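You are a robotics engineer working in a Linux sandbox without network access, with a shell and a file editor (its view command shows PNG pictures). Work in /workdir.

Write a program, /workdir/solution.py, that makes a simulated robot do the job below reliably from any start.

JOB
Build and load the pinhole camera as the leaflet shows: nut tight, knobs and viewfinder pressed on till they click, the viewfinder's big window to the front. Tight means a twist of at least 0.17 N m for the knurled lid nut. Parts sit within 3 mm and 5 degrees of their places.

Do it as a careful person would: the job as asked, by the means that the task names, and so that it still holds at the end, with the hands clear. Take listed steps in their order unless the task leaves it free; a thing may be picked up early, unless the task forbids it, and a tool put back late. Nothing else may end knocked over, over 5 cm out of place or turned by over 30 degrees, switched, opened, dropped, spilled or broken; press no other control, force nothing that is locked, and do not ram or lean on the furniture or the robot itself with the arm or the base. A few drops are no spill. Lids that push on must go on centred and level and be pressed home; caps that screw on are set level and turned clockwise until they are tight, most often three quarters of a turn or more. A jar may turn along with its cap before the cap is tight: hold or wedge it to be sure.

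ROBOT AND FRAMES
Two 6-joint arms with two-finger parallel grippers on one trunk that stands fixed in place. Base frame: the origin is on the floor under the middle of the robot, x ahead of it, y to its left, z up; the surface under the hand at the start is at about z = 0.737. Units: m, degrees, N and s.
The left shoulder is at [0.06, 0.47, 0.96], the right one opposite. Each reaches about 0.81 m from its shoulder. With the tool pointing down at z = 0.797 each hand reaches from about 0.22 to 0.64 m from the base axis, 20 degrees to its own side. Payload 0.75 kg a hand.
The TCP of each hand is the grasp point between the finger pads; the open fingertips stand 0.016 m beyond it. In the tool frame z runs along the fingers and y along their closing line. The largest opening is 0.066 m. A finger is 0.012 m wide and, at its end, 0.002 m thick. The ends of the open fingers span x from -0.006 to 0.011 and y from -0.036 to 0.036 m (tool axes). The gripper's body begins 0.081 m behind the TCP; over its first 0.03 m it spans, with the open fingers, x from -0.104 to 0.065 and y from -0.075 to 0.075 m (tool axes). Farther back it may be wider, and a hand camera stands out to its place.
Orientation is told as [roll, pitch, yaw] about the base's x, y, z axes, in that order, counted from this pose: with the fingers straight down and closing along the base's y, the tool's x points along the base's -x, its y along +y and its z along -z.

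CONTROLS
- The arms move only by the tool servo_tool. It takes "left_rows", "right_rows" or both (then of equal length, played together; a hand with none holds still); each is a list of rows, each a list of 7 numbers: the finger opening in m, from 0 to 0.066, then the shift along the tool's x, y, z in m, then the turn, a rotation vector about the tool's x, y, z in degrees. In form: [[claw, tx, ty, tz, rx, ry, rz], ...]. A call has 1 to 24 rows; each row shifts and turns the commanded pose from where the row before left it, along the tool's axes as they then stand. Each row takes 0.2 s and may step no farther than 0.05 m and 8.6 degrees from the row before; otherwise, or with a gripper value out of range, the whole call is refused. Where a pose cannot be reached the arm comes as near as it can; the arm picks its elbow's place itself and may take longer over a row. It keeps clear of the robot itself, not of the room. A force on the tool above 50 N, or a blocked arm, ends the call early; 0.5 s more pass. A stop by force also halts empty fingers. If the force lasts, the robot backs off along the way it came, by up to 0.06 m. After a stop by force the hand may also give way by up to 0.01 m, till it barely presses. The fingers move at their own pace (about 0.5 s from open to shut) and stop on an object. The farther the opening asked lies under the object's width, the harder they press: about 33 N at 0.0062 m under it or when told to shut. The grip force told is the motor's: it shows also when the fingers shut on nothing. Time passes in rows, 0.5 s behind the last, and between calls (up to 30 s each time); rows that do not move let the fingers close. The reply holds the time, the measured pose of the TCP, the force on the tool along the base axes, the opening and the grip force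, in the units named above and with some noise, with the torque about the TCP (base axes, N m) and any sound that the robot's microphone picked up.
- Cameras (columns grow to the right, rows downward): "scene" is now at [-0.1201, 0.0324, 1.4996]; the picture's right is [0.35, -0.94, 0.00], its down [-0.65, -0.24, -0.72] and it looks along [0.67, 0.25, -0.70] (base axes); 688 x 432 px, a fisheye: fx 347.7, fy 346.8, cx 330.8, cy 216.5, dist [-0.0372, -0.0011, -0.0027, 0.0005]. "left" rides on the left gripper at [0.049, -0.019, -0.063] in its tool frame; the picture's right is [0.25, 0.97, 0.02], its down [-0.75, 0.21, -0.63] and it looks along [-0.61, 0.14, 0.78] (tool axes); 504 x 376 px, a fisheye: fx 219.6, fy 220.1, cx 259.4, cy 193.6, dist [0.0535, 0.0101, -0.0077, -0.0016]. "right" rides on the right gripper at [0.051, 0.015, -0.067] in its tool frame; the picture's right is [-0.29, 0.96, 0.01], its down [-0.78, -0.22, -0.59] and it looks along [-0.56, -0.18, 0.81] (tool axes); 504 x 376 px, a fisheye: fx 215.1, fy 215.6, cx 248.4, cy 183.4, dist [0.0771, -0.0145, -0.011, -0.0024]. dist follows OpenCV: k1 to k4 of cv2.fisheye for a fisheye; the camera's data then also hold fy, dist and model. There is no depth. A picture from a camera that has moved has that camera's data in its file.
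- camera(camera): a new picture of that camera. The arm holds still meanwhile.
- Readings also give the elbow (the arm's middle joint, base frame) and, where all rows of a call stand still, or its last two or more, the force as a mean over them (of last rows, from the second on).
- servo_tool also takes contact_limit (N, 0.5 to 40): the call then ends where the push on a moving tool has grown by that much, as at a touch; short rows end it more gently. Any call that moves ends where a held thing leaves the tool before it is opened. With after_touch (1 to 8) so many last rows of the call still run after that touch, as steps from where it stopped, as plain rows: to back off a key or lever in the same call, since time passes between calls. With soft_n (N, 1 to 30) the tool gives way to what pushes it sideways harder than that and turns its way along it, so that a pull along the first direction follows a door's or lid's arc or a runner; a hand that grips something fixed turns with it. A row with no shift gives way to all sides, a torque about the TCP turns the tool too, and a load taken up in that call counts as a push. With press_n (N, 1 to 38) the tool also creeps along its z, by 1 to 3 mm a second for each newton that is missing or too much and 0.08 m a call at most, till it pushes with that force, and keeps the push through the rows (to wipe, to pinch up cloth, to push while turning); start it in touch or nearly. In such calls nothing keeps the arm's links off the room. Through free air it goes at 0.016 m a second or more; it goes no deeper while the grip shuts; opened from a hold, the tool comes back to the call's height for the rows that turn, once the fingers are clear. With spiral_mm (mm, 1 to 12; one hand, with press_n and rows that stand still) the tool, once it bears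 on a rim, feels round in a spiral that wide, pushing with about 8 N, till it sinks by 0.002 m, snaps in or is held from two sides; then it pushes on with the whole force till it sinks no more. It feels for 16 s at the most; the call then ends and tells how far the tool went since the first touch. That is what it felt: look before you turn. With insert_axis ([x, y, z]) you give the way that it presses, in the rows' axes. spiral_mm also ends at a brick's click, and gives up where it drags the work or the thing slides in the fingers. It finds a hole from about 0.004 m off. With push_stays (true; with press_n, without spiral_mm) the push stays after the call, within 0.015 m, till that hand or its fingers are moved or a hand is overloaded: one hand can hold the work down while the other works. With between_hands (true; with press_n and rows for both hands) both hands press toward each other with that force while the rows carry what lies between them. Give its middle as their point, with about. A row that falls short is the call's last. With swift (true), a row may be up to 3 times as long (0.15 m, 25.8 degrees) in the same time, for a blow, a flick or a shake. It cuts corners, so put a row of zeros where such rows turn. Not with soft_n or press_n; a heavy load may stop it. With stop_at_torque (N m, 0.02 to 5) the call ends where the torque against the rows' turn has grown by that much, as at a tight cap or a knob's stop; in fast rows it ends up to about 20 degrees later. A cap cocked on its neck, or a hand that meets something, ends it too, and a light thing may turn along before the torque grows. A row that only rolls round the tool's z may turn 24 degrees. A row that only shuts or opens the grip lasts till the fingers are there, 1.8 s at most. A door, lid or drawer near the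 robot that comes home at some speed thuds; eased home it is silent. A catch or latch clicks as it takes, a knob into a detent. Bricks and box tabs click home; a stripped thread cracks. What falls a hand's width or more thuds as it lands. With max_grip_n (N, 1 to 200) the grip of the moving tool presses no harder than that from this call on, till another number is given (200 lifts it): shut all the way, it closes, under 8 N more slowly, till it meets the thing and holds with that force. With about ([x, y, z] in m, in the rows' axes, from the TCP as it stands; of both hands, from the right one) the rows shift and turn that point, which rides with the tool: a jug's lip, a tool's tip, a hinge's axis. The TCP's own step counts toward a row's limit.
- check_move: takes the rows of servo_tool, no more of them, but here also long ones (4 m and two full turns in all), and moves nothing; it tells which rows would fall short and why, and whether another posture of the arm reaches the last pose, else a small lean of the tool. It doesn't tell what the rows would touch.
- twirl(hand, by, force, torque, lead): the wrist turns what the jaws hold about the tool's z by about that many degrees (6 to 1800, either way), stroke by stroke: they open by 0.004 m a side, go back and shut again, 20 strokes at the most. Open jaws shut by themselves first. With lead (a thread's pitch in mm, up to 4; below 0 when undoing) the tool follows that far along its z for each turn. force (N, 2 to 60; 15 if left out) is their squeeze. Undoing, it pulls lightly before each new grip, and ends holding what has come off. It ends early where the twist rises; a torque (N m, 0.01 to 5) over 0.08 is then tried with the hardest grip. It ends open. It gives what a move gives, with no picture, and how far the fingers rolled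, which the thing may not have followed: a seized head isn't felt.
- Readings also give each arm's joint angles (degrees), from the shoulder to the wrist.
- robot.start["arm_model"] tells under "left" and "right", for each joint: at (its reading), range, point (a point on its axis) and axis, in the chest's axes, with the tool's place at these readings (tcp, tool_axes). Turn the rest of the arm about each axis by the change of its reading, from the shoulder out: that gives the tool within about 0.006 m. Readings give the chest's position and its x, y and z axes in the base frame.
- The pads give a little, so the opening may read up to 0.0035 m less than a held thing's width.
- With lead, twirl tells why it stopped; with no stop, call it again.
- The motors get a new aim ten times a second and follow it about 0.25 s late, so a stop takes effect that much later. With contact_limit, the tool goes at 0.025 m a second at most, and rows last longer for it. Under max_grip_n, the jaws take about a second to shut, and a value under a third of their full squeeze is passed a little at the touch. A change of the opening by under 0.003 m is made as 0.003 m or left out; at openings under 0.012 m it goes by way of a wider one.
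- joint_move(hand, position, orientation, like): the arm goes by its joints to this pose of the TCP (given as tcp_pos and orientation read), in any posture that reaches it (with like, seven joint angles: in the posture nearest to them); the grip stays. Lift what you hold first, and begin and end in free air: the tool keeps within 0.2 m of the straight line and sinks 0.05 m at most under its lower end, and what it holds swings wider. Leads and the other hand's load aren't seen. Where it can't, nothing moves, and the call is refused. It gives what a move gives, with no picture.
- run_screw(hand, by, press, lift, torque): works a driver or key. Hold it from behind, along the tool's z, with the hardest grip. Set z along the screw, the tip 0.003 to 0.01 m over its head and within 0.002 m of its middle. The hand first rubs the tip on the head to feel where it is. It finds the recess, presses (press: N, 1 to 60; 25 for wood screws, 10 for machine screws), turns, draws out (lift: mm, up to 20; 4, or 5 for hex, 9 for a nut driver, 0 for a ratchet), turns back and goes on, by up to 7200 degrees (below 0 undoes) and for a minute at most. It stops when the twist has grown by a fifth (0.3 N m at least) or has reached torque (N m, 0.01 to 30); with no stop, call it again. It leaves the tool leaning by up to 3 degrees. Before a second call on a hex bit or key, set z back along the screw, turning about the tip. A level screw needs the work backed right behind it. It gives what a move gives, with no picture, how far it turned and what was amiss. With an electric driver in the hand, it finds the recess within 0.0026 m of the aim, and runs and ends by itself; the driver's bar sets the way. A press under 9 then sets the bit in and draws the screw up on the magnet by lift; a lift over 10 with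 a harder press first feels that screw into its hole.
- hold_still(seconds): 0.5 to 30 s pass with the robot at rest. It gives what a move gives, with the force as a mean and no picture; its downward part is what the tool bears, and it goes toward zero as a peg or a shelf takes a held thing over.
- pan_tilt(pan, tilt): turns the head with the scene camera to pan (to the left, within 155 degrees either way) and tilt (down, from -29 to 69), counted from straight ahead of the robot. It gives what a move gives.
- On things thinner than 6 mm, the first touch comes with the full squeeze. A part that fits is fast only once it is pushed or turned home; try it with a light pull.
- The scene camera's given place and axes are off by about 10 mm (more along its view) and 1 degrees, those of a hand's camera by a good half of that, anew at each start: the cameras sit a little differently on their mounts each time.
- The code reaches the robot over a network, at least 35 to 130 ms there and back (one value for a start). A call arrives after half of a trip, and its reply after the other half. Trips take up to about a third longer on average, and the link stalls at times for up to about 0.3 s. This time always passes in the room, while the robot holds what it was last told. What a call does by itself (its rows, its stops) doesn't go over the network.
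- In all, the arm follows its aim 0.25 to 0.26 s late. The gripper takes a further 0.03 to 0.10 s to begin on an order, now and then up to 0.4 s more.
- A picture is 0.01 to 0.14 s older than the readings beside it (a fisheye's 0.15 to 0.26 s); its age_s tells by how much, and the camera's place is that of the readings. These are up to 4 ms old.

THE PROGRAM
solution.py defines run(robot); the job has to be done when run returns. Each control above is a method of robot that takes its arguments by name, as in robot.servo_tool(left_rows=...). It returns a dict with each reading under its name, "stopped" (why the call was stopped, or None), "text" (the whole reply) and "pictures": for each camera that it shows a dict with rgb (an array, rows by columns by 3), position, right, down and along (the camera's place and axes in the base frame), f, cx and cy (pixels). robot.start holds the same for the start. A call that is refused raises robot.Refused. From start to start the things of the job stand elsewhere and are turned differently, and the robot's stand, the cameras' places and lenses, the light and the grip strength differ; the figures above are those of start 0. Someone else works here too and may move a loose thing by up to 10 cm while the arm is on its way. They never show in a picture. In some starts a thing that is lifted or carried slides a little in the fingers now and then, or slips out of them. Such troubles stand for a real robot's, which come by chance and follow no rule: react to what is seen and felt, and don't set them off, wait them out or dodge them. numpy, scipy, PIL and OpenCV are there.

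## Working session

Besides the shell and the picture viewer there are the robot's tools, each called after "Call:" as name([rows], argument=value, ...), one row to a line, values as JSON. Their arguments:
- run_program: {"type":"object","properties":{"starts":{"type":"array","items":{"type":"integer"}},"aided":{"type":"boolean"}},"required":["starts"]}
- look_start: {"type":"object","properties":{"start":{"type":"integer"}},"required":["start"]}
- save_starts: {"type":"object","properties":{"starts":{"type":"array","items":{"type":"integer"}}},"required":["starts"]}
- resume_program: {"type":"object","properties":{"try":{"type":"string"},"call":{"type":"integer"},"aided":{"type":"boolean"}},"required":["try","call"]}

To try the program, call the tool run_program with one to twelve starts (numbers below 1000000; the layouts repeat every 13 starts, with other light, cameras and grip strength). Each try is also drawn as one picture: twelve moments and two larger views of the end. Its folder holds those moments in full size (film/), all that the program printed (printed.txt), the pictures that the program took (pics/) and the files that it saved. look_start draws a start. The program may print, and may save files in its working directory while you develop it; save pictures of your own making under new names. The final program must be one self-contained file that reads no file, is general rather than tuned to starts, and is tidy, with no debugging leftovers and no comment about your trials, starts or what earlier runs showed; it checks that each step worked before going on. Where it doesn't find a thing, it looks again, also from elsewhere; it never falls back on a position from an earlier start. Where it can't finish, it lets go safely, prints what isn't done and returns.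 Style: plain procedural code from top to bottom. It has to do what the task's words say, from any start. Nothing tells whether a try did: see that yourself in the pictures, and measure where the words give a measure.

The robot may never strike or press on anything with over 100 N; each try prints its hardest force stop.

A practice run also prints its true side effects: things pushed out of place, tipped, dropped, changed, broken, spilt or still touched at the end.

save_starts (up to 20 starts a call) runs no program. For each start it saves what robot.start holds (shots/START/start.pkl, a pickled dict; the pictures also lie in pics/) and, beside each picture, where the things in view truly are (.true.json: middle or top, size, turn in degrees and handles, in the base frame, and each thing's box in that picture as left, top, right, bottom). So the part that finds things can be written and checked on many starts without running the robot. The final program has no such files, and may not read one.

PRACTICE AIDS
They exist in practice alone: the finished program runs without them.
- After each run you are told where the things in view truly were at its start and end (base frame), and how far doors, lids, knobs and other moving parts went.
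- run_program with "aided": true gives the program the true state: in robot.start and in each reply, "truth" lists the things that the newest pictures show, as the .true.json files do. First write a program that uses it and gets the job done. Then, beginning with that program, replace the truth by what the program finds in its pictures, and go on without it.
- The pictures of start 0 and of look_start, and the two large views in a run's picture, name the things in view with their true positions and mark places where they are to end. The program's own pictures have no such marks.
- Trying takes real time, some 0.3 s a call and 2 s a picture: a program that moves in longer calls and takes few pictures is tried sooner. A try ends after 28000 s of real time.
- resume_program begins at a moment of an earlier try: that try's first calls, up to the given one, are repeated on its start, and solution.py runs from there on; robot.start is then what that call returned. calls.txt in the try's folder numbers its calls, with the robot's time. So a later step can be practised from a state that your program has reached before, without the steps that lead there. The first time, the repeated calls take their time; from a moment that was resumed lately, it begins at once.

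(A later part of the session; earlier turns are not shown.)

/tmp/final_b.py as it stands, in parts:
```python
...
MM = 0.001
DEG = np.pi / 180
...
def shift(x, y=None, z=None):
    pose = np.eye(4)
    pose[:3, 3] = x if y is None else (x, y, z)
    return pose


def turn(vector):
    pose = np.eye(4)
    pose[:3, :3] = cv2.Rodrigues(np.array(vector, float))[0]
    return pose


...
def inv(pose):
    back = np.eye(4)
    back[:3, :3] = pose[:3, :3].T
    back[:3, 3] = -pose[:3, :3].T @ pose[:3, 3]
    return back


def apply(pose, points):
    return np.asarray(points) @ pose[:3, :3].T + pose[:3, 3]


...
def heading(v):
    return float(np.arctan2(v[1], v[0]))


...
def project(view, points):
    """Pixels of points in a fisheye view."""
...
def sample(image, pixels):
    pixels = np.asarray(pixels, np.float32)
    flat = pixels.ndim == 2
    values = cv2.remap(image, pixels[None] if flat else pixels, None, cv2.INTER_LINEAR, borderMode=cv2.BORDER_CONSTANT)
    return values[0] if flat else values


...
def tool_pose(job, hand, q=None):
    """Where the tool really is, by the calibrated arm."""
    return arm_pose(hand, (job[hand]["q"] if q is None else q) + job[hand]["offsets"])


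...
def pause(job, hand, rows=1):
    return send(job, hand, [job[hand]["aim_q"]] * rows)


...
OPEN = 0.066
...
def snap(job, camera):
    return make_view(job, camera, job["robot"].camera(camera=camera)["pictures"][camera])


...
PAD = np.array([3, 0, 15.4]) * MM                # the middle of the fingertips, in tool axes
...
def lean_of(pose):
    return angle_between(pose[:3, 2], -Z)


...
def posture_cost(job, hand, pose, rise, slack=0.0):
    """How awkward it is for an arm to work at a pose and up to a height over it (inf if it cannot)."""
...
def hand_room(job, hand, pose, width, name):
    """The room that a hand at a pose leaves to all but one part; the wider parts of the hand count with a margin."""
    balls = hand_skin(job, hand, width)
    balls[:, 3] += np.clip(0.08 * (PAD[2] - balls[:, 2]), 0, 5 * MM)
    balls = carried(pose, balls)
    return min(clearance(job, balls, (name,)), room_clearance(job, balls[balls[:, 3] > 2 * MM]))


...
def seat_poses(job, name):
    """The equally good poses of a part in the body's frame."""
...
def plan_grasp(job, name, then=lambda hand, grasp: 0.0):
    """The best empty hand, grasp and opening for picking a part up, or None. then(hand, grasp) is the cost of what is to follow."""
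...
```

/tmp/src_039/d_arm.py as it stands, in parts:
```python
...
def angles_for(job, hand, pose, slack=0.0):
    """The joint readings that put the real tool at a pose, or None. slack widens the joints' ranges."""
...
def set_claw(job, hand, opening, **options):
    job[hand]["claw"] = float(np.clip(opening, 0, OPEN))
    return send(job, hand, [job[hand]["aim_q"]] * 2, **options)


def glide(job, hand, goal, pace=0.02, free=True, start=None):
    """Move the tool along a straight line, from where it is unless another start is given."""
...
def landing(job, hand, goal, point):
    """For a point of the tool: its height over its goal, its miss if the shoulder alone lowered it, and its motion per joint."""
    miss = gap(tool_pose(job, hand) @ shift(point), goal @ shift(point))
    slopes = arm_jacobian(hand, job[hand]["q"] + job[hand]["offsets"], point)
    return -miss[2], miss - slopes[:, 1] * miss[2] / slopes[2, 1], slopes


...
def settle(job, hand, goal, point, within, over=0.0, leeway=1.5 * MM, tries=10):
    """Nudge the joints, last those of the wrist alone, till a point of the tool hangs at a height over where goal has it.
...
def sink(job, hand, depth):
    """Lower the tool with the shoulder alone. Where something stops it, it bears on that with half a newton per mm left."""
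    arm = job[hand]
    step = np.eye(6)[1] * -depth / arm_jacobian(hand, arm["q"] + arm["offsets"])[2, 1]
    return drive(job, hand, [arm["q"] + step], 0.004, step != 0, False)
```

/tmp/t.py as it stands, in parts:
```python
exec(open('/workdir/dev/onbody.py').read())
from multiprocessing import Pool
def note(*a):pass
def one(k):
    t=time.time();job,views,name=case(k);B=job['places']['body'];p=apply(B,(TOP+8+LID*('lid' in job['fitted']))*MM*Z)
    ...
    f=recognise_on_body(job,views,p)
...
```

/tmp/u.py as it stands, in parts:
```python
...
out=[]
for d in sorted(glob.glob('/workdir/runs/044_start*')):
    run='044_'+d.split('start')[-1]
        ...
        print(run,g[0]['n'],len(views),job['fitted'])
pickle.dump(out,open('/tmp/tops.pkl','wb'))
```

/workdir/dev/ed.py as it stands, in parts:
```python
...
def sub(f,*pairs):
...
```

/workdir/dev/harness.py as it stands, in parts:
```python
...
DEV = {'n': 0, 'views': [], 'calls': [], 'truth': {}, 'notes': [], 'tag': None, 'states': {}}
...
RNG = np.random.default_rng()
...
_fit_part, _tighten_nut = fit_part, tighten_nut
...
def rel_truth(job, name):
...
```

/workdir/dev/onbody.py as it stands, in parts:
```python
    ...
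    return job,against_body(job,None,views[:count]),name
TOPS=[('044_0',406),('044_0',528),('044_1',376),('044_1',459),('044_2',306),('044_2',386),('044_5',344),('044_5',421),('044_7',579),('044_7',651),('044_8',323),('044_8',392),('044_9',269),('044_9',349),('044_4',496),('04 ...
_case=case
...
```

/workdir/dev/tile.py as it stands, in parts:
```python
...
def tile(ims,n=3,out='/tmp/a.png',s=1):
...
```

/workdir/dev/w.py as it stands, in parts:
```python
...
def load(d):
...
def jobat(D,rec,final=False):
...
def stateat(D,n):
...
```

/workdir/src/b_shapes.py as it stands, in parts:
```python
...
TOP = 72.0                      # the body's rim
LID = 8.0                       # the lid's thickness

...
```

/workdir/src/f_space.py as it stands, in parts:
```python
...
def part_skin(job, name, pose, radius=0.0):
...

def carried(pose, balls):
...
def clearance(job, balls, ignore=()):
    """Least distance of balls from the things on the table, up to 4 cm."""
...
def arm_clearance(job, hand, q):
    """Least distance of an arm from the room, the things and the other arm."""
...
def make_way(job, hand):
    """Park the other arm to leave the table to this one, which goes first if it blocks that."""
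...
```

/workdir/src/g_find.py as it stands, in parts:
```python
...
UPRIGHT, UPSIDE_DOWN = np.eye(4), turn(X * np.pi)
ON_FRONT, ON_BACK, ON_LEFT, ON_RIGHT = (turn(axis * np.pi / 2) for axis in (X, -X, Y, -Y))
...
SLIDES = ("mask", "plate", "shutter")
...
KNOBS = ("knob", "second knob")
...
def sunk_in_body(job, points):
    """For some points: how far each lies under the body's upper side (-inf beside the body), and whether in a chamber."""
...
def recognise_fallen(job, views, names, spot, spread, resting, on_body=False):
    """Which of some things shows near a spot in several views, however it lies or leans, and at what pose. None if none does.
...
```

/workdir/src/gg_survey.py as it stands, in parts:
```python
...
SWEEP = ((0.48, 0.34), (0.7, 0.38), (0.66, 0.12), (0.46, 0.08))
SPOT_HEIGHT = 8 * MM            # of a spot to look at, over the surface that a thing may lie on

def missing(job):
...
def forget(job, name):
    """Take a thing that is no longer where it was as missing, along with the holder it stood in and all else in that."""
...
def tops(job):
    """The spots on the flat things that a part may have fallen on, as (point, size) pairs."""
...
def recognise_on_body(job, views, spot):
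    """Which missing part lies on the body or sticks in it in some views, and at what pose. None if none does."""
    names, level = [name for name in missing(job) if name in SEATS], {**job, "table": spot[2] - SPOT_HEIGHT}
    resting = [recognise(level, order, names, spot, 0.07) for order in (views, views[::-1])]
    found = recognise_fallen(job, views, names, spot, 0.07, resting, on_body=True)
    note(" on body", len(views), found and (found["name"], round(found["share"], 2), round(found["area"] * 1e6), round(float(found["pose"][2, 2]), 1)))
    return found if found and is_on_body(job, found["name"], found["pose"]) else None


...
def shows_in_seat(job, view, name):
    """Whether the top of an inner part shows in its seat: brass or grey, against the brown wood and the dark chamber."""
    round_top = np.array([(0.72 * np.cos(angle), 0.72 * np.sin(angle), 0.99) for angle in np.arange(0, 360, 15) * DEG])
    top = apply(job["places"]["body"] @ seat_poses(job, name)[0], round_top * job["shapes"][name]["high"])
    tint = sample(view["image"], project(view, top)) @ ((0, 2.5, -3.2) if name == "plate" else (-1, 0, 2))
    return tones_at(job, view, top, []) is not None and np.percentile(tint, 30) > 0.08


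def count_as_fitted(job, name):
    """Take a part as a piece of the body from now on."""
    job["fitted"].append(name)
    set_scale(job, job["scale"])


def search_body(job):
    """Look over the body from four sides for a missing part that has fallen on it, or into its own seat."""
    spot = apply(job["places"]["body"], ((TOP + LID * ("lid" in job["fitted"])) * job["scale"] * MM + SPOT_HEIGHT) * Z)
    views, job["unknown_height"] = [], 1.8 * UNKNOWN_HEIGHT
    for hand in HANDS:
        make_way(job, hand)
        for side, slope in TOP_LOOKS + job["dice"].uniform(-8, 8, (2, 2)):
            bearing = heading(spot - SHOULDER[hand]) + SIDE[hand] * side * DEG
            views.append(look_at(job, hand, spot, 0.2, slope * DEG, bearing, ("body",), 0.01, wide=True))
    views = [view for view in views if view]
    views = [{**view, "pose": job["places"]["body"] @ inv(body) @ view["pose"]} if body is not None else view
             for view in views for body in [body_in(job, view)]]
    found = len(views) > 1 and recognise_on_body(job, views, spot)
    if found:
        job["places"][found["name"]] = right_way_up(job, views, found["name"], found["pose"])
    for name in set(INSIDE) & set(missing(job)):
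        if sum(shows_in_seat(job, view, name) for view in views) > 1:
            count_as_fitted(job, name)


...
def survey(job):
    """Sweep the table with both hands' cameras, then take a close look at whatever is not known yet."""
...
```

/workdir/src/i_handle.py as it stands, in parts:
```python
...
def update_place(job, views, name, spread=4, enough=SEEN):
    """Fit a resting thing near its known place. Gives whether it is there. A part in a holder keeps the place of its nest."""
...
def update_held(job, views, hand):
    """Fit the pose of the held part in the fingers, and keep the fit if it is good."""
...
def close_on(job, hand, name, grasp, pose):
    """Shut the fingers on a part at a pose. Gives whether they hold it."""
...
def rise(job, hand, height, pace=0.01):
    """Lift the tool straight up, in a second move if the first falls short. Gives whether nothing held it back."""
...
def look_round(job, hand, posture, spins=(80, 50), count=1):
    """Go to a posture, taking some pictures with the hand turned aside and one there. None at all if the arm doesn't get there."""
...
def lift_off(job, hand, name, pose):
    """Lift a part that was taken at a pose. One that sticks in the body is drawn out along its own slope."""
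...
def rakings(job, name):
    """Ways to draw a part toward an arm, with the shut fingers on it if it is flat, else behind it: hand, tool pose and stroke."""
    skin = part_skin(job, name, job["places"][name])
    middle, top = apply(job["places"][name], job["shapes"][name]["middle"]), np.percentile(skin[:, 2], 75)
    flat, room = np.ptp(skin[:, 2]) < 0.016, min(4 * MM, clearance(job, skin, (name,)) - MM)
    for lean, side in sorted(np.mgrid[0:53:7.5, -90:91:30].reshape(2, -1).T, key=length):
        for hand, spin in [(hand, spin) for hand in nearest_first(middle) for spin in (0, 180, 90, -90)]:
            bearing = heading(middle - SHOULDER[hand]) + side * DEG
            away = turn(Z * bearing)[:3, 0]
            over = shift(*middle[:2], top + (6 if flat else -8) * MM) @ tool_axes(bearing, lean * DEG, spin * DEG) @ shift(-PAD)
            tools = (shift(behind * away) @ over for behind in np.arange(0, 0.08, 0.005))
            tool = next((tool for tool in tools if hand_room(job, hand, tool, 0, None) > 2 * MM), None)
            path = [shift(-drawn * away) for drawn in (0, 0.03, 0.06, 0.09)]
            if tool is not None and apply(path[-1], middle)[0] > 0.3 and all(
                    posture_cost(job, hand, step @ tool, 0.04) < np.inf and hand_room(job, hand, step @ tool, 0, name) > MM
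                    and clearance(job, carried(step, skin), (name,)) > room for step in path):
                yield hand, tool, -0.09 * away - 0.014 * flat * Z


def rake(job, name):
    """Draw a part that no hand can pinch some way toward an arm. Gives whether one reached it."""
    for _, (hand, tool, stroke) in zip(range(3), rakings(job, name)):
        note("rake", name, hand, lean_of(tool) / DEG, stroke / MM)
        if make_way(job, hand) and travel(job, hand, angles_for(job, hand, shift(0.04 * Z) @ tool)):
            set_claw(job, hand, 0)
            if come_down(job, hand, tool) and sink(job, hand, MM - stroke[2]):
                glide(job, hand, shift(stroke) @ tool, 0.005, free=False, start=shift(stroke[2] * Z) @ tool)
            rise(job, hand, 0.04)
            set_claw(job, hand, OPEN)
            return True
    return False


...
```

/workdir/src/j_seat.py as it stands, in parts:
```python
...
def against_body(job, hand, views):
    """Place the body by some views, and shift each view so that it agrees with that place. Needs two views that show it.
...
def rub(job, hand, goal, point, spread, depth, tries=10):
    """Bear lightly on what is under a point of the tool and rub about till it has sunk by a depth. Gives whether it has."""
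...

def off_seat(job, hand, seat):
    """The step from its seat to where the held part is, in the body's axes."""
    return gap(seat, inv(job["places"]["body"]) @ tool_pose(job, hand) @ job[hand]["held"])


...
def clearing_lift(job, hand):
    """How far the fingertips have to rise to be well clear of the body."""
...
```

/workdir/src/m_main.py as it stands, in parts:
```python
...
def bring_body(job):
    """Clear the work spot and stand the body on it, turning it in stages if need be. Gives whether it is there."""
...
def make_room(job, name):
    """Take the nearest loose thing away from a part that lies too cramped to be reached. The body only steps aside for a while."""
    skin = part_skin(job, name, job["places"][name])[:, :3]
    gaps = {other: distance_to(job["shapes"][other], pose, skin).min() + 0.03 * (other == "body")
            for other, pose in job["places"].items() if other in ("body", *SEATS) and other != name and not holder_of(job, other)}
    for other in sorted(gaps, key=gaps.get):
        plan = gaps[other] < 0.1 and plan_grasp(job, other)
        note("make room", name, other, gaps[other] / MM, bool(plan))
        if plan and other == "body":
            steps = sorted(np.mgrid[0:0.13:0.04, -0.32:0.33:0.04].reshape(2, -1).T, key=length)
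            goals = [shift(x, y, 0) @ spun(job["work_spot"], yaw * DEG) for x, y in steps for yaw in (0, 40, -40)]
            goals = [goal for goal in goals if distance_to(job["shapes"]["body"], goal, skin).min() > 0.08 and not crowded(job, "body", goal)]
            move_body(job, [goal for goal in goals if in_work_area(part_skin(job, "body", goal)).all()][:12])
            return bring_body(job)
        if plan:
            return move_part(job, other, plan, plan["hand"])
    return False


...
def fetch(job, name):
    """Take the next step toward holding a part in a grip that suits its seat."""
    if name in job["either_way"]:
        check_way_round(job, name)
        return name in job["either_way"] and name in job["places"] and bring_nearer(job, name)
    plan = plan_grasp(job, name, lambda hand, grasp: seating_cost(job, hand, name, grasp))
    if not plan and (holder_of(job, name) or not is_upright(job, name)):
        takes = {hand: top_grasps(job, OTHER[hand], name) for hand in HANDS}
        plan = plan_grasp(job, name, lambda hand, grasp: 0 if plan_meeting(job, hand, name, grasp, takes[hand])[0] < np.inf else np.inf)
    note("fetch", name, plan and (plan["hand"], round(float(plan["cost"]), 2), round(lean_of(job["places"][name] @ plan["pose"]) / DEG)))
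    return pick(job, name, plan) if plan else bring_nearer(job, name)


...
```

```bash
cd /workdir && cat > /tmp/e.py <<'EOF'
exec(open('dev/ed.py').read())
sub('src/i_handle.py','''    """Ways to draw a part toward an arm, with the shut fingers on it if it is flat, else behind it: hand, tool pose and stroke."""
''','''    """Ways to draw a part toward an arm, with the shut fingers on it if it is flat, else behind it: hand, tool pose and stroke.

    A flat part that lies too near the robot is drawn outward or aside instead."""
''','''    for lean, side in sorted(np.mgrid[0:53:7.5''','''    outward = [turn(Z * angle * DEG)[:3, 0] for angle in (0, 45, -45, 85, -85) if flat and middle[0] < 0.3]
    for lean, side in sorted(np.mgrid[0:53:7.5''','''            path = [shift(-drawn * away) for drawn in (0, 0.03, 0.06, 0.09)]
            if tool is not None and apply(path[-1], middle)[0] > 0.3 and all(
                    posture_cost(job, hand, step @ tool, 0.04) < np.inf and hand_room(job, hand, step @ tool, 0, name) > MM
                    and clearance(job, carried(step, skin), (name,)) > room for step in path):
                yield hand, tool, -0.09 * away - 0.014 * flat * Z
''','''            for way in () if tool is None else outward or [-away]:
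                if (outward or middle[0] + 0.09 * way[0] > 0.3) and all(
                        posture_cost(job, hand, step @ tool, 0.04) < np.inf and hand_room(job, hand, step @ tool, 0, name) > MM
                        and clearance(job, carried(step, skin), (name,)) > room for step in map(shift, np.outer(range(4), 0.03 * way))):
                    yield hand, tool, 0.09 * way - 0.014 * flat * Z
''','''Draw a part that no hand can pinch some way toward an arm. Gives''','''Draw a part that no hand can pinch some way along the table. Gives''')
sub('src/gg_survey.py','''    found = recognise_fallen(job, views, names, spot, 0.07, resting, on_body=True)
''','''    resting += [{"name": name, "pose": job["places"]["body"] @ shift(2 * MM * Z) @ seat_poses(job, name)[0]} for name in names if name in KNOBS]
    found = recognise_fallen(job, views, names, spot, 0.07, resting, on_body=True)
''')
sub('dev/onbody.py',"('044_7',484)]","('044_7',484),('045_9',1089,'knob'),('045_9',1530,'second knob')]")
EOF
python3 /tmp/e.py; cat > /tmp/u6.py <<'EOF'
exec(open('/workdir/dev/w.py').read())
D=load('045_2');job=stateat(D,655);job.setdefault('forgotten',[])
P=job['places']['plate'];print(P[:3,3],job['places']['body'][:3,3])
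for dx,dy in((0,0),(-.012,-.04),(0,.09),(.008,.09),(.02,.2),(.09,.12)):
    job['places']['plate']=shift(dx,dy,0)@P;t=time.time()
    print(dx,dy,bool(plan_grasp(job,'plate')),[(h,round(lean_of(tool)/DEG),(s/MM).round()) for _,(h,tool,s) in zip(range(2),rakings(job,'plate'))],round(time.time()-t,1))
EOF
python3 /tmp/u6.py; OMP_NUM_THREADS=1 OPENBLAS_NUM_THREADS=1 python3 /tmp/t.py 36 37 12
```

```text
[0.25 0.07 0.75] [ 0.33 -0.    0.75]
0 0 False [] 4.3
-0.012 -0.04 False [] 4.4
0 0.09 False [('left', 8, array([ 64.,  64., -14.])), ('left', 8, array([  8.,  90., -14.]))] 1.5
0.008 0.09 False [('left', 0, array([ 64.,  64., -14.])), ('left', 0, array([  8.,  90., -14.]))] 1.4
0.02 0.2 True [('left', 0, array([ 64., -64., -14.])), ('left', 0, array([  8.,  90., -14.]))] 0.1
0.09 0.12 True [('left', 0, array([-19.,  88., -14.])), ('left', 0, array([-19.,  88., -14.]))] 0.2
37 second knob 11s (0.65, 193, 622)
12 second knob 8s (0.97, 143, 274)
```

View /tmp/a.png

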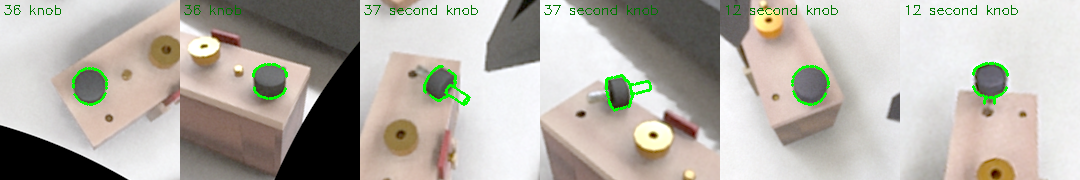

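```bash
cd /workdir && cat > /tmp/e.py <<'EOF'
exec(open('dev/ed.py').read())
sub('src/m_main.py','''.all()][:12])
            return bring_body(job)
''','''.all()][:12])
            if name in job["places"] and not plan_grasp(job, name) and rake(job, name):
                forget(job, name)
                survey(job)
            return bring_body(job)
''')
EOF
python3 /tmp/e.py; sed -i "s/^P=job/job['places']['body']=shift(.08,0,0)@job['places']['body'];P=job/" /tmp/u6.py; python3 /tmp/u6.py; sed -n '/^def move_body/,$p' src/i_handle.py; grep -n "def room_clearance" -A16 src/f_space.py; grep -n "def clearance" -A16 src/f_space.py
```

```text
[0.25 0.07 0.75] [ 0.41 -0.    0.75]
0 0 False [('left', 0, array([  8.,  90., -14.])), ('left', 8, array([  8.,  90., -14.]))] 0.2
-0.012 -0.04 False [('right', 0, array([  8., -90., -14.])), ('right', 0, array([  8., -90., -14.]))] 0.4
0 0.09 False [('left', 0, array([  8.,  90., -14.])), ('left', 0, array([  8., -90., -14.]))] 0.2
0.008 0.09 False [('left', 0, array([ 64.,  64., -14.])), ('left', 0, array([  8.,  90., -14.]))] 0.2
0.02 0.2 True [('left', 0, array([ 64., -64., -14.])), ('left', 0, array([  8.,  90., -14.]))] 0.1
0.09 0.12 True [('left', 0, array([-19.,  88., -14.])), ('left', 0, array([-19.,  88., -14.]))] 0.1
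def move_body(job, goals):
    """Stand the body at the first of some poses that a hand can take it to. A stretched arm is weak, so it is the last choice."""
    for bend, goal in [(bend * DEG, goal) for bend in (58, 50, 0) for goal in goals]:
        plan = plan_grasp(job, "body", lambda hand, grasp: carrying_cost(job, hand, grasp, goal, bend))
        if plan:
            note("move to", goal[:2, 3] / MM, heading(goal[:, 0]) / DEG, bend / DEG, (plan["hand"], round(float(plan["cost"]), 2), round(lean_of(job["places"]["body"] @ plan["pose"]) / DEG)))
            hand = plan["hand"]
            if pick(job, "body", plan):
                drag_body(job, hand)
                update_held(job, [snap(job, hand)], hand)
                if set_down(job, hand, goal) and not update_place(job, [snap(job, hand)], "body", 8):
                    forget(job, "body")
            break
61:def room_clearance(job, balls):
62-    x, z, radius = balls[:, 0], balls[:, 2], balls[:, 3]
63-    return float((np.minimum(z - job["table"] - job["unknown_height"], np.maximum(x - PLATFORM[0], z - PLATFORM[1])) - radius).min())
64-
65-
66-def clearance(job, balls, ignore=()):
67-    """Least distance of balls from the things on the table, up to 4 cm."""
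68-    least = 0.04
69-    for name, pose in job["places"].items():
70-        shape = job["shapes"][name]
71-        close = balls[np.linalg.norm(balls[:, :3] - apply(pose, shape["middle"]), axis=1) - balls[:, 3] < shape["radius"] + least]
72-        doubt = (0.01 if len(job["sightings"]) > 3 else 0.05) * (name == "leaflet")
73-        if name not in ignore and len(close):
74-            least = min(least, float((distance_to(shape, pose, close[:, :3]) - close[:, 3]).min()) - doubt)
75-    return least
76-
77-
66:def clearance(job, balls, ignore=()):
67-    """Least distance of balls from the things on the table, up to 4 cm."""
68-    least = 0.04
69-    for name, pose in job["places"].items():
70-        shape = job["shapes"][name]
71-        close = balls[np.linalg.norm(balls[:, :3] - apply(pose, shape["middle"]), axis=1) - balls[:, 3] < shape["radius"] + least]
72-        doubt = (0.01 if len(job["sightings"]) > 3 else 0.05) * (name == "leaflet")
73-        if name not in ignore and len(close):
74-            least = min(least, float((distance_to(shape, pose, close[:, :3]) - close[:, 3]).min()) - doubt)
75-    return least
76-
77-
78-def balls_apart(balls, others):
79-    return float((cdist(balls[:, :3], others[:, :3]) - balls[:, 3:] - others[:, 3]).min())
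80-
81-
82-def arms_apart(job, hand, q):
```

```bash
cd /workdir && sed -n '/^def sink/,$p' src/d_arm.py;  sed -n '/^def settle/,/^def /p' src/d_arm.py | head -3; sed -n '/^def set_claw/,/^def /p' src/d_arm.py; sed -n '/^def drive/,/^def /p' src/d_arm.py; sed -n '/^def come_down/,/^def levelled/p' src/i_handle.py; sed -n '/^def close_on/,/^def /p' src/i_handle.py | head -2; sed -n '/^def update_held/,/^def /p' src/*.py; sed -n '/^def update_place/,/^def /p' src/*.py; sed -n '/^def make_way/,/^def /p' src/*.py
```

```text
def sink(job, hand, depth):
    """Lower the tool with the shoulder alone. Where something stops it, it bears on that with half a newton per mm left."""
    arm = job[hand]
    step = np.eye(6)[1] * -depth / arm_jacobian(hand, arm["q"] + arm["offsets"])[2, 1]
    return drive(job, hand, [arm["q"] + step], 0.004, step != 0, False)
def settle(job, hand, goal, point, within, over=0.0, leeway=1.5 * MM, tries=10):
    """Nudge the joints, last those of the wrist alone, till a point of the tool hangs at a height over where goal has it.

def set_claw(job, hand, opening, **options):
    job[hand]["claw"] = float(np.clip(opening, 0, OPEN))
    return send(job, hand, [job[hand]["aim_q"]] * 2, **options)


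def glide(job, hand, goal, pace=0.02, free=True, start=None):
def drive(job, hand, path, pace=0.04, joints=np.ones(6, bool), free=True):
    """Take some joints through a path, leading their aims by sag and friction; the others keep their aims.

    Gives False if the move was cut short or, where it was to end in free air, ends against something."""
    arm = job[hand]
    before = last = arm["q"]
    aims, way = [], arm["way"] * ~joints
    for q in path:
        moving = joints & (np.abs(q - last) > 0.03 * DEG)
        way, last = np.where(moving, np.sign(q - last), way), np.where(moving, q, last)
        lead = (arm["lead"] + way * arm["play"]) * load_share(hand, q)
        if len(path) > 1 and not aims:
            aims.append(np.where(joints, before + lead, arm["aim_q"]))
        aims.append(np.where(joints, q + lead, arm["aim_q"]))
    went = send(job, hand, aims + [aims[-1]] * 3, pace) and not (free and strained(job, hand))
    if went:
        learn_leads(job, hand, before, last, way * joints * free)
    note("  STRAINED", hand, arm["torques"][:3]) if not went else None
    arm["way"] = way
    return went


def pause(job, hand, rows=1):
def come_down(job, hand, goal):
    """Lower the open fingers round a part, to a pose. Gives whether they got there."""
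    glide(job, hand, shift(0.018 * Z) @ goal, 0.008)
    settle(job, hand, shift(0.018 * Z) @ goal, PAD, 1.2 * MM, 0, 3 * MM, 6)
    if length(landing(job, hand, shift(0.018 * Z) @ goal, PAD)[1][:2]) > 4 * MM:
        return False
    glide(job, hand, shift(2 * MM * Z) @ goal, 0.005)
    settle(job, hand, goal, PAD, 1.2 * MM, 0, 1.1 * MM, 10)
    height, miss, _ = landing(job, hand, goal, PAD)
    note("  down", height / MM, miss[:2] / MM)
    return abs(height) < 3 * MM and length(miss[:2]) < 3.5 * MM


def holder_came_along(job, hand, holder):
    """Whether a holder hangs on the part that is being drawn out of it."""
    view, pose = snap(job, hand), job["places"][holder]
    nest = apply(inv(pose), job[hand]["taken_from"][:3, 3])
    step = (tool_pose(job, hand) @ job[hand]["held"] - job[hand]["taken_from"])[:3, 3]
    lifted = shift(step) @ pose
    resting = refit(job, [view], holder, pose, freedom(pose, (4, 4, 0.2), (0.1, 0.1, 4)))
    hanging = refit(job, [view], holder, lifted, freedom(lifted, (2, 2, 0.5), (5, 5, 3), nest), 0.75, 12)
    note("  came along", resting["share"], resting["count"], hanging["share"], (apply(hanging["pose"], nest) - apply(pose, nest))[2] / MM)
    return hanging["share"] > max(0.6, resting["share"] + 0.15) and (apply(hanging["pose"], nest) - apply(pose, nest))[2] > 0.6 * step[2]


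def levelled(pose, point):
def close_on(job, hand, name, grasp, pose):
    """Shut the fingers on a part at a pose. Gives whether they hold it."""
def update_held(job, views, hand):
    """Fit the pose of the held part in the fingers, and keep the fit if it is good."""
    arm, tool = job[hand], tool_pose(job, hand)
    pose = tool @ arm["held"]
    steps = freedom(pose, (2.5, 0.4, 1.5), (2.5, 3, 1), apply(inv(arm["held"]), PAD - 4 * MM * Z), tool[:3, :3])
    found = refit(job, views, arm["holds"], pose, steps, 0.6)
    note("  held", arm["holds"], found["share"], found["count"], gap(arm["held"], inv(tool) @ found["pose"])[:3] / MM, gap(arm["held"], inv(tool) @ found["pose"])[3:] / DEG)
    if found["share"] > 0.8 * SEEN:
        arm["held"] = inv(tool) @ found["pose"]
    return found["share"] > 0.8 * SEEN


def squeezed(held, grasp):
def update_place(job, views, name, spread=4, enough=SEEN):
    """Fit a resting thing near its known place. Gives whether it is there. A part in a holder keeps the place of its nest."""
    pose, middle = job["places"][name], job["shapes"][name]["middle"]
    found = refit(job, views, name, pose, freedom(pose, (spread, spread, 1.5 * len(views)), (0.4, 0.4, spread)))
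    note("  place", name, found["share"], found["count"], gap(pose, found["pose"])[:3] / MM, gap(pose, found["pose"])[3:] / DEG)
    if holder_of(job, name):
        return found["share"] > SEEN and length((apply(found["pose"], middle) - apply(pose, middle))[:2]) < 7 * MM
    if found["share"] > enough:
        job["places"][name] = found["pose"]
    return found["share"] > enough


def update_holder(job, views, holder):
def make_way(job, hand):
    """Park the other arm to leave the table to this one, which goes first if it blocks that."""
    return park(job, OTHER[hand]) or park(job, hand) and park(job, OTHER[hand])


# ---------------------------------------------------------------- choosing where to look from

def tool_axes(bearing, lean, spin):
```

```bash
cd /workdir && sed -i 's/for angle in (0, 45, -45, 85, -85) if flat/for angle in (0, 45, -45, np.copysign(85, middle[1])) if flat/' src/i_handle.py && sed -i 's/044_start\*/04[45]_start*/; s/run=.044_.+d.split(.start.)\[-1\]/run=d.split("\/")[-1].replace("start","")/; s/^        print(run,g.*$/        pass/' /tmp/u.py && python3 /tmp/u.py && cat > /tmp/u7.py <<'EOF'
exec(open('/workdir/dev/w.py').read())
T=pickle.load(open('/tmp/tops.pkl','rb'));ims=[]
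last={t[0]:t for t in T}
for run,n,rec,views in last.values():
    job=jobat(None,rec);job.setdefault('forgotten',[]);views=against_body(job,None,views)
    for z in(69.3,75.3):
        g=np.mgrid[-72:72.1:.5,0:26:.5];P=apply(job['places']['body'],np.dstack([*g,0*g[0]+z])*MM*job['scale'])
        t=np.sort([sample(v['image'],project(v,P))@(-1,0,2) for v in views],0)
        im=(np.clip(np.dstack([t[0],t[0],t[1]])/.16,0,1)*255).astype(np.uint8).transpose(1,0,2).copy()
        cv2.putText(im,run,(2,10),0,.35,(0,255,0),1);ims.append(cv2.copyMakeBorder(im,1,1,1,1,0,value=(255,0,0)))
tile(ims,4)
EOF
python3 /tmp/u7.py
```

```text
  forget body None
```

View /tmp/a.png

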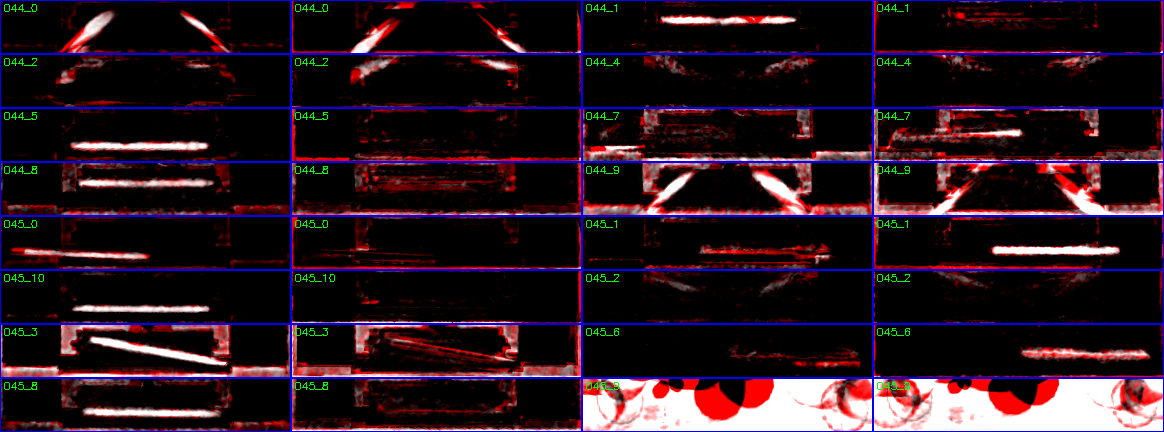

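```bash
cd /workdir && sed -n '/^def close_on/,/^def still/p' src/i_handle.py; sed -n '/^def settle/,/^def sink/p' src/d_arm.py | tail -22; cat > /tmp/e.py <<'EOF'
exec(open('dev/ed.py').read())
sub('src/gg_survey.py','''SPOT_HEIGHT = 8''','''GREY, GOLDEN = (-1, 0, 2), (0, 2.5, -3.2)       # weights of red, green and blue that give nothing on the body's wood and in its chambers
SPOT_HEIGHT = 8''','''    """Whether the top of an inner part shows in its seat: brass or grey, against the brown wood and the dark chamber."""''',
'''    """Whether a view shows the top of an inner part in its seat."""''','((0, 2.5, -3.2) if name == "plate" else (-1, 0, 2))','(GOLDEN if name == "plate" else GREY)',
'''def count_as_fitted''','''def mask_in_chamber(job, views):
    """The pose of the mask if some views show its top bar in the rear chamber, upright or on its side. None if they don't."""
    body, size = job["places"]["body"], job["scale"] * MM
    x, y = np.mgrid[-31:31.1:0.5, 3:22.6:0.5]
    most, pose = 120, None
    for rest, height in ((UPRIGHT, 64), (ON_LEFT, 70)):
        points = apply(body, np.dstack([x, y, 0 * x + FLOOR + height]) * size)
        blobs, count = ndimage.label(np.all([sample(view["image"], project(view, points)) @ GREY > 0.05 for view in views], 0))
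        for bar in (blobs == number for number in range(1, count + 1)):
            if bar.sum() > most and np.ptp(x[bar]) > max(24, 3 * np.ptp(y[bar])):
                (slope, offset), middle = np.polyfit(x[bar], y[bar], 1), x[bar].min() + x[bar].max()
                place = shift(np.array([middle, offset + slope * middle, FLOOR + height / 2]) * size)
                most, pose = bar.sum(), body @ place @ turn(Z * slope) @ rest @ shift(-job["shapes"]["mask"]["middle"])
    return pose


def count_as_fitted''','''for a missing part that has fallen on it, or into its own seat."""''','''for a missing part that has fallen on it or into it."""''',
'''            count_as_fitted(job, name)
''','''            count_as_fitted(job, name)
    standing = mask_in_chamber(job, views) if "mask" in missing(job) and len(views) > 2 else None
    if standing is not None:
        job["places"]["mask"] = standing
''')
sub('src/b_shapes.py','''LID = 8.0 ''','''FLOOR = 5.3                     # of the body's chambers
LID = 8.0 ''')
sub('src/j_seat.py','''def off_seat(job''','''def fish_out(job, name):
    """Pinch the top of a slide that stands in the rear chamber, and lift it out. Gives whether the hand holds it.

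    Where it leans on the back wall, the finger that lands on it draws it forward first."""
    perch = inv(job["places"]["body"]) @ job["places"][name]
    raised = {**job, "places": {**job["places"], name: shift(0.015 * Z) @ job["places"][name]}}
    plan = plan_grasp(raised, name, lambda _, grasp: 5 * lean_of(perch @ grasp["pose"]) + 5000 * apply(perch, grasp["pinch"])[0] ** 2)
    forget(job, name)
    if not plan:
        return False
    hand, pinch = plan["hand"], apply(perch, plan["pinch"])
    off_walls = np.clip(pinch, (-0.018, 0, 0), (0.018, 0.023 * job["scale"] - 6.5 * MM, 1)) - pinch
    tool = shift(off_walls) @ perch @ plan["pose"]
    make_way(job, hand)
    views = look_round(job, hand, angles_for(job, hand, shift(0.035 * Z) @ job["places"]["body"] @ tool))
    if not views or not update_place(job, views, "body"):
        return False
    body = job["places"]["body"]
    set_claw(job, hand, 0.008)
    for _ in range(5):
        settle(job, hand, body @ tool, PAD, 0.5 * MM, 0.015, 3 * MM)
        if rub(job, hand, body @ tool, PAD, 0.5 * MM, -2.5 * MM, 3):
            if close_on(job, hand, name, plan, body @ shift(off_walls * Y) @ perch):
                lift_off(job, hand, name, body @ perch)
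                return update_held(job, [snap(job, hand)], hand)
            break
        glide(job, hand, body @ shift(0, -5 * MM, 2 * MM) @ tool, 0.002, free=False, start=body @ shift(2 * MM * Z) @ tool)
        sink(job, hand, landing(job, hand, body @ tool, PAD)[0] - 0.015)
    rise(job, hand, clearing_lift(job, hand))
    set_claw(job, hand, OPEN)
    return False


def off_seat(job''')
sub('src/m_main.py','''    if name in job["either_way"]:
        check_way''','''    if name == "mask" and sunk_in_body(job, part_skin(job, name, job["places"][name])[:, :3])[0].min() > -6 * MM:
        return fish_out(job, name)
    if name in job["either_way"]:
        check_way''')
EOF
python3 /tmp/e.py; cat > /tmp/u8.py <<'EOF'
exec(open('/workdir/dev/w.py').read())
def note(*a):pass
T=pickle.load(open('/tmp/tops.pkl','rb'));seen=set()
for run,n,rec,views in T:
    job=jobat(None,rec);job.setdefault('forgotten',[]);views=against_body(job,None,views)
    if 'mask' in job['fitted'] or not views: continue
    p=mask_in_chamber(job,views);s=sum(shows_in_seat(job,v,'mask') for v in views)
    if p is None: print(run,n,s,'-',end='; ');continue
    q=inv(job['places']['body'])@p;name='mask';job['places'][name]=p;perch=q;x=''
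    if run not in seen and s<2:
        seen.add(run)
        raised = {**job, "unknown_height":0,"places": {**job["places"], name: shift(0.015 * Z) @ job["places"][name]}}
        plan = plan_grasp(raised, name, lambda _, grasp: 5 * lean_of(perch @ grasp["pose"]) + 5000 * apply(perch, grasp["pinch"])[0] ** 2)
        x=plan and (plan['hand'],round(lean_of(q@plan['pose'])/DEG),(apply(q,plan['pinch'])/MM).round(),sunk_in_body(job, part_skin(job, name, p)[:, :3])[0].min().round(4))
    print('\n',run,n,s,(apply(q,job['shapes']['mask']['middle'])/MM).round(1),round(heading(q[:,1])/DEG-90),round(q[2,2]),x,end=' ')
EOF
python3 /tmp/u8.py
```

```text
def close_on(job, hand, name, grasp, pose):
    """Shut the fingers on a part at a pose. Gives whether they hold it."""
    arm = job[hand]
    set_claw(job, hand, 0)
    pause(job, hand, 2)
    note("  closed", name, arm["width"] / MM, grasp["width"] / MM, gap(inv(grasp["pose"]), inv(tool_pose(job, hand)) @ pose)[:3] / MM)
    if abs(arm["width"] + 1.5 * MM - grasp["width"]) > 4 * MM:
        return False
    arm.update(holds=name, held=squeezed(inv(tool_pose(job, hand)) @ pose, grasp), taken_from=pose,
               held_width=grasp["width"], grip_width=arm["width"])
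    job["places"].pop(name, None)
    return True


def still_holds(job, hand):
    """Nudge the joints, last those of the wrist alone, till a point of the tool hangs at a height over where goal has it.

    The joints move in jerks, so the later tries make do with less."""
    for attempt, ease in enumerate(np.maximum(np.linspace(0.5, 2, tries + 1), 1)):
        height, miss, slopes = landing(job, hand, goal, point)
        step = wrist_step(slopes, miss)
        askew = length((miss - slopes @ step)[3:]) > 0.7 * DEG + 8 * within
        level = abs(height - over) < min(ease * leeway, leeway + MM) and (over == 0 or job[hand]["way"][1] > 0)
        lift = over - height if over == 0 else over + 1.5 * leeway - height if height < over - 0.5 * leeway else min(over - height, -MM)
        if length(miss[:2]) < ease * within and abs(miss[5]) < 0.1 * DEG + 10 * ease * within and level and not askew:
            return True
        if askew:
            step = np.linalg.solve(slopes.T @ slopes + 1e-6 * np.eye(6), slopes.T @ miss)
        step[1] = (step[1] + lift / slopes[2, 1]) * (askew or not level)
        least = np.append(np.array([0.6 * MM] * 3 + [0.5 * within] * 2) / np.linalg.norm(slopes[:3, :5], axis=0), 0.2 * DEG)
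        step = step * min(0.85, 4 * DEG / (np.abs(step).max() + 1e-9)) * (np.abs(step) > least)
        if attempt == tries or not drive(job, hand, [job[hand]["q"] + step], joints=step != 0):
            break
    return False


def sink(job, hand, depth):
044_0 287 0 -; 044_0 397 0 -; 044_0 519 0 -; 
 044_1 369 4 [ 0.   9.5 37.2] 0 1  
 044_1 451 4 [ 0.   9.3 37.2] 0 1  
 044_1 534 4 [-0.   9.3 37.2] 0 1  
 044_1 622 4 [-20.9   9.4  37.2] 1 1  044_2 298 0 -; 044_2 378 0 -; 044_2 455 0 -; 044_2 533 0 -; 044_4 489 0 -; 044_5 238 0 -; 
 044_5 337 0 [ 0.  17.9 36. ] 0 1 ('left', 0, array([ 0., 18., 64.]), np.float64(0.0026)) 
 044_5 413 0 [ 0.  17.7 36. ] 0 1  
 044_5 490 0 [-0.  17.7 36. ] 0 1  
 044_5 564 0 [-0.  17.7 36. ] 0 1  044_7 282 0 -; 044_7 379 1 -; 044_7 476 0 -; 
 044_7 571 0 [-31.6  13.3  43.1] -2 0 ('left', 23, array([-1., 12., 73.]), np.float64(-0.0036)) 
 044_7 644 0 [-31.6  13.2  43.1] -1 0  
 044_7 719 0 [-31.6  13.3  43.1] -1 0  
 044_7 790 0 [-30.5  13.2  43.1] -1 0  
 044_8 316 4 [-0.   9.9 37.1] 0 1  
 044_8 384 4 [-0.   9.8 37.1] 0 1  
 044_8 456 4 [-0.   9.8 37.1] 0 1  
 044_8 526 4 [-0.   9.8 37.1] 0 1  044_9 262 0 -; 044_9 341 0 -; 044_9 417 0 -; 044_9 495 0 -; 
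 045_0 440 0 [-32.3  19.6  39.5] 2 1 ('right', 0, array([-3., 21., 70.]), np.float64(0.0028)) 
 045_0 523 0 [-32.8  19.7  39.5] 2 1  045_1 230 0 -; 045_1 346 0 -; 
 045_1 447 0 [18.  16.5 40.2] 0 0 ('left', 0, array([11., 16., 72.]), np.float64(-0.0033)) 
 045_1 534 0 [18.  16.5 40.2] 0 0  
 045_1 626 0 [18.  16.3 40.2] 0 0  
 045_1 707 0 [18.  16.5 40.2] 0 0  045_10 238 0 -; 
 045_10 344 0 [ 0.  19.  37.7] 0 1 ('left', 0, array([ 0., 19., 67.]), np.float64(0.0027)) 
 045_10 422 0 [ 0.  18.9 37.7] 0 1  
 045_10 500 0 [ 0.  18.9 37.7] 0 1  
 045_10 581 0 [-0.  18.9 37.7] 0 1  045_2 247 1 -; 045_2 344 0 -; 045_2 448 0 -; 
 045_3 409 0 [28.6 16.7 37.5] 10 1 ('left', 0, array([15., 14., 67.]), np.float64(0.0027)) 
 045_3 481 0 [29.6 17.1 37.5] 10 1  
 045_3 559 0 [29.1 16.9 37.5] 10 1  
 045_3 634 0 [ 3.5 12.6 37.5] 10 1  
 045_6 217 0 [35.9 14.1 41.9] 1 0 ('right', 0, array([29., 14., 75.]), np.float64(-0.0035)) 
 045_6 289 0 [33.8 14.4 41.9] 0 0  
 045_6 364 0 [34.3 14.6 41.9] 1 0  
 045_6 440 0 [34.3 14.6 41.9] 1 0  045_8 225 0 -; 
 045_8 319 0 [ 0.5 16.5 37.1] 1 1 ('left', 0, array([ 0., 17., 66.]), np.float64(0.0027)) 
 045_8 393 0 [24.8 17.  37.1] 1 1  
 045_8 459 0 [ 1.  16.6 37.1] 1 1  
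 045_8 531 0 [ 0.  16.5 37.1] 1 1  
 045_9 234 4 [28.   9.7 36. ] 0 1  
```

```bash
cd /workdir && cat > /tmp/e.py <<'EOF'
exec(open('dev/ed.py').read())
sub('src/gg_survey.py','''        blobs, count = ndimage.label(np.all([sample(view["image"], project(view, points)) @ GREY > 0.05 for view in views], 0))
        for bar in (blobs == number for number in range(1, count + 1)):
''','''        grey = np.all([sample(view["image"], project(view, points)) @ GREY > 0.05 for view in views], 0)
        blobs, count = ndimage.label(ndimage.maximum_filter1d(grey, 21, 0))
        for bar in (grey & (blobs == number) for number in range(1, count + 1)):
''')
EOF
python3 /tmp/e.py; python3 /tmp/u8.py | grep -E "^ 04(5_3|5_8|5_9|4_1|4_7)" | cut -c1-50; sed -n '/^def _*fit_part/,/^def [a-eg-z]/p;/^def survey/,/^def /p' dev/harness.py | head -50; cat > dev/inject3.py <<'EOF'


# drops into the chambers, into the own seat, and toward the robot
OVER = ['mask'] * 3 + [['plate', 'shutter'][RNG.integers(2)], ['film', 'spool'][RNG.integers(2)], 'knob']
INJECT = ['nothing']
MOST_SURVEYS = 6
_feel_in = feel_in
def feel_in(job, hand, goal, height, spread):
    name, B = job[hand]['holds'], job['places']['body']
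    if name not in OVER:
        return _feel_in(job, hand, goal, height, spread)
    step = 0 * X
    if name == 'mask':
        step = np.array([RNG.uniform(-25, 25), 9.5, 0]) * MM
        _feel_in(job, hand, shift(B[:3, :3] @ step) @ goal, height, spread)
        sink(job, hand, 0.012)
        glide(job, hand, shift(B[:3, 1] * RNG.uniform(-2, 8) * MM) @ tool_pose(job, hand), 0.004, free=False)
    elif name in SLIDES:
        step = np.array([RNG.uniform(-20, 20), -22, 15]) * MM
        q = angles_for(job, hand, shift(B[:3, :3] @ step) @ goal, 8 * DEG)
        if q is not None and arm_clearance(job, hand, q) > 2 * MM:
            glide(job, hand, shift(B[:3, :3] @ step) @ goal, 0.01)
    else:
        _feel_in(job, hand, goal, height, spread)
        sink(job, hand, 0.005)
    set_claw(job, hand, min(OPEN, max(0.014, job[hand]['width'] + 0.012)))
    rise(job, hand, 0.03)
    set_claw(job, hand, 0); pause(job, hand, 2)
    note('INJECTED', name, step / MM); DEV['dropped'].append(name); OVER.remove(name); DEV.update(surveys=0, tries=0)
    return False
_search_body = search_body
def search_body(job):
    DEV['tag'] = 'top'
    _search_body(job)
    DEV['tag'] = None
    if DEV['dropped']: note('  DROPPED', DEV['dropped'][-1], rel_truth(job, DEV['dropped'][-1]))
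def fit_part(job, name):
    DEV.update(part=name, surveys=0, tries=0)
    return _fit_part(job, name)
EOF
python3 build.py && python3 dev/lint.py; python3 build.py dev/inject3.py
```

```text
 044_1 369 4 [ 0.   9.5 37.2] 0 1  
 044_1 451 4 [ 0.   9.3 37.2] 0 1  
 044_1 534 4 [-0.   9.3 37.2] 0 1  
 044_1 622 4 [-0.   9.5 37.2] 0 1  044_2 298 0 -; 
 044_7 571 0 [-31.6  13.1  43.1] -1 0 ('left', 23,
 044_7 644 0 [-31.6  13.2  43.1] -1 0  
 044_7 719 0 [-31.6  13.3  43.1] -1 0  
 044_7 790 0 [-31.6  13.2  43.1] -1 0  
 045_3 409 0 [ 3.5 12.5 37.5] 10 1 ('left', 0, arr
 045_3 481 0 [29.6 17.1 37.5] 10 1  
 045_3 559 0 [ 3.5 12.5 37.5] 10 1  
 045_3 634 0 [ 3.5 12.6 37.5] 10 1  
 045_8 319 0 [ 0.5 16.5 37.1] 1 1 ('left', 0, arra
 045_8 393 0 [ 1.  16.7 37.1] 1 1  
 045_8 459 0 [ 1.  16.6 37.1] 1 1  
 045_8 531 0 [ 0.  16.5 37.1] 1 1  
 045_9 234 4 [ 0.   9.7 36. ] 0 1  
def fit_part(job, name):
    DEV.update(part=name, surveys=0, tries=0)
    try:
        return _fit_part(job, name)
    except StopRun:
        if not INJECT or name == 'lid': raise
        DEV.update(surveys=0, tries=0); note('SKIPPED', name)
        for h in HANDS: free_hand(job, h)
        return True
def tighten_nut(job, attempt):
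2871 lines
unused {'run'} | long lines 0 | lines 2871
3068 lines
```

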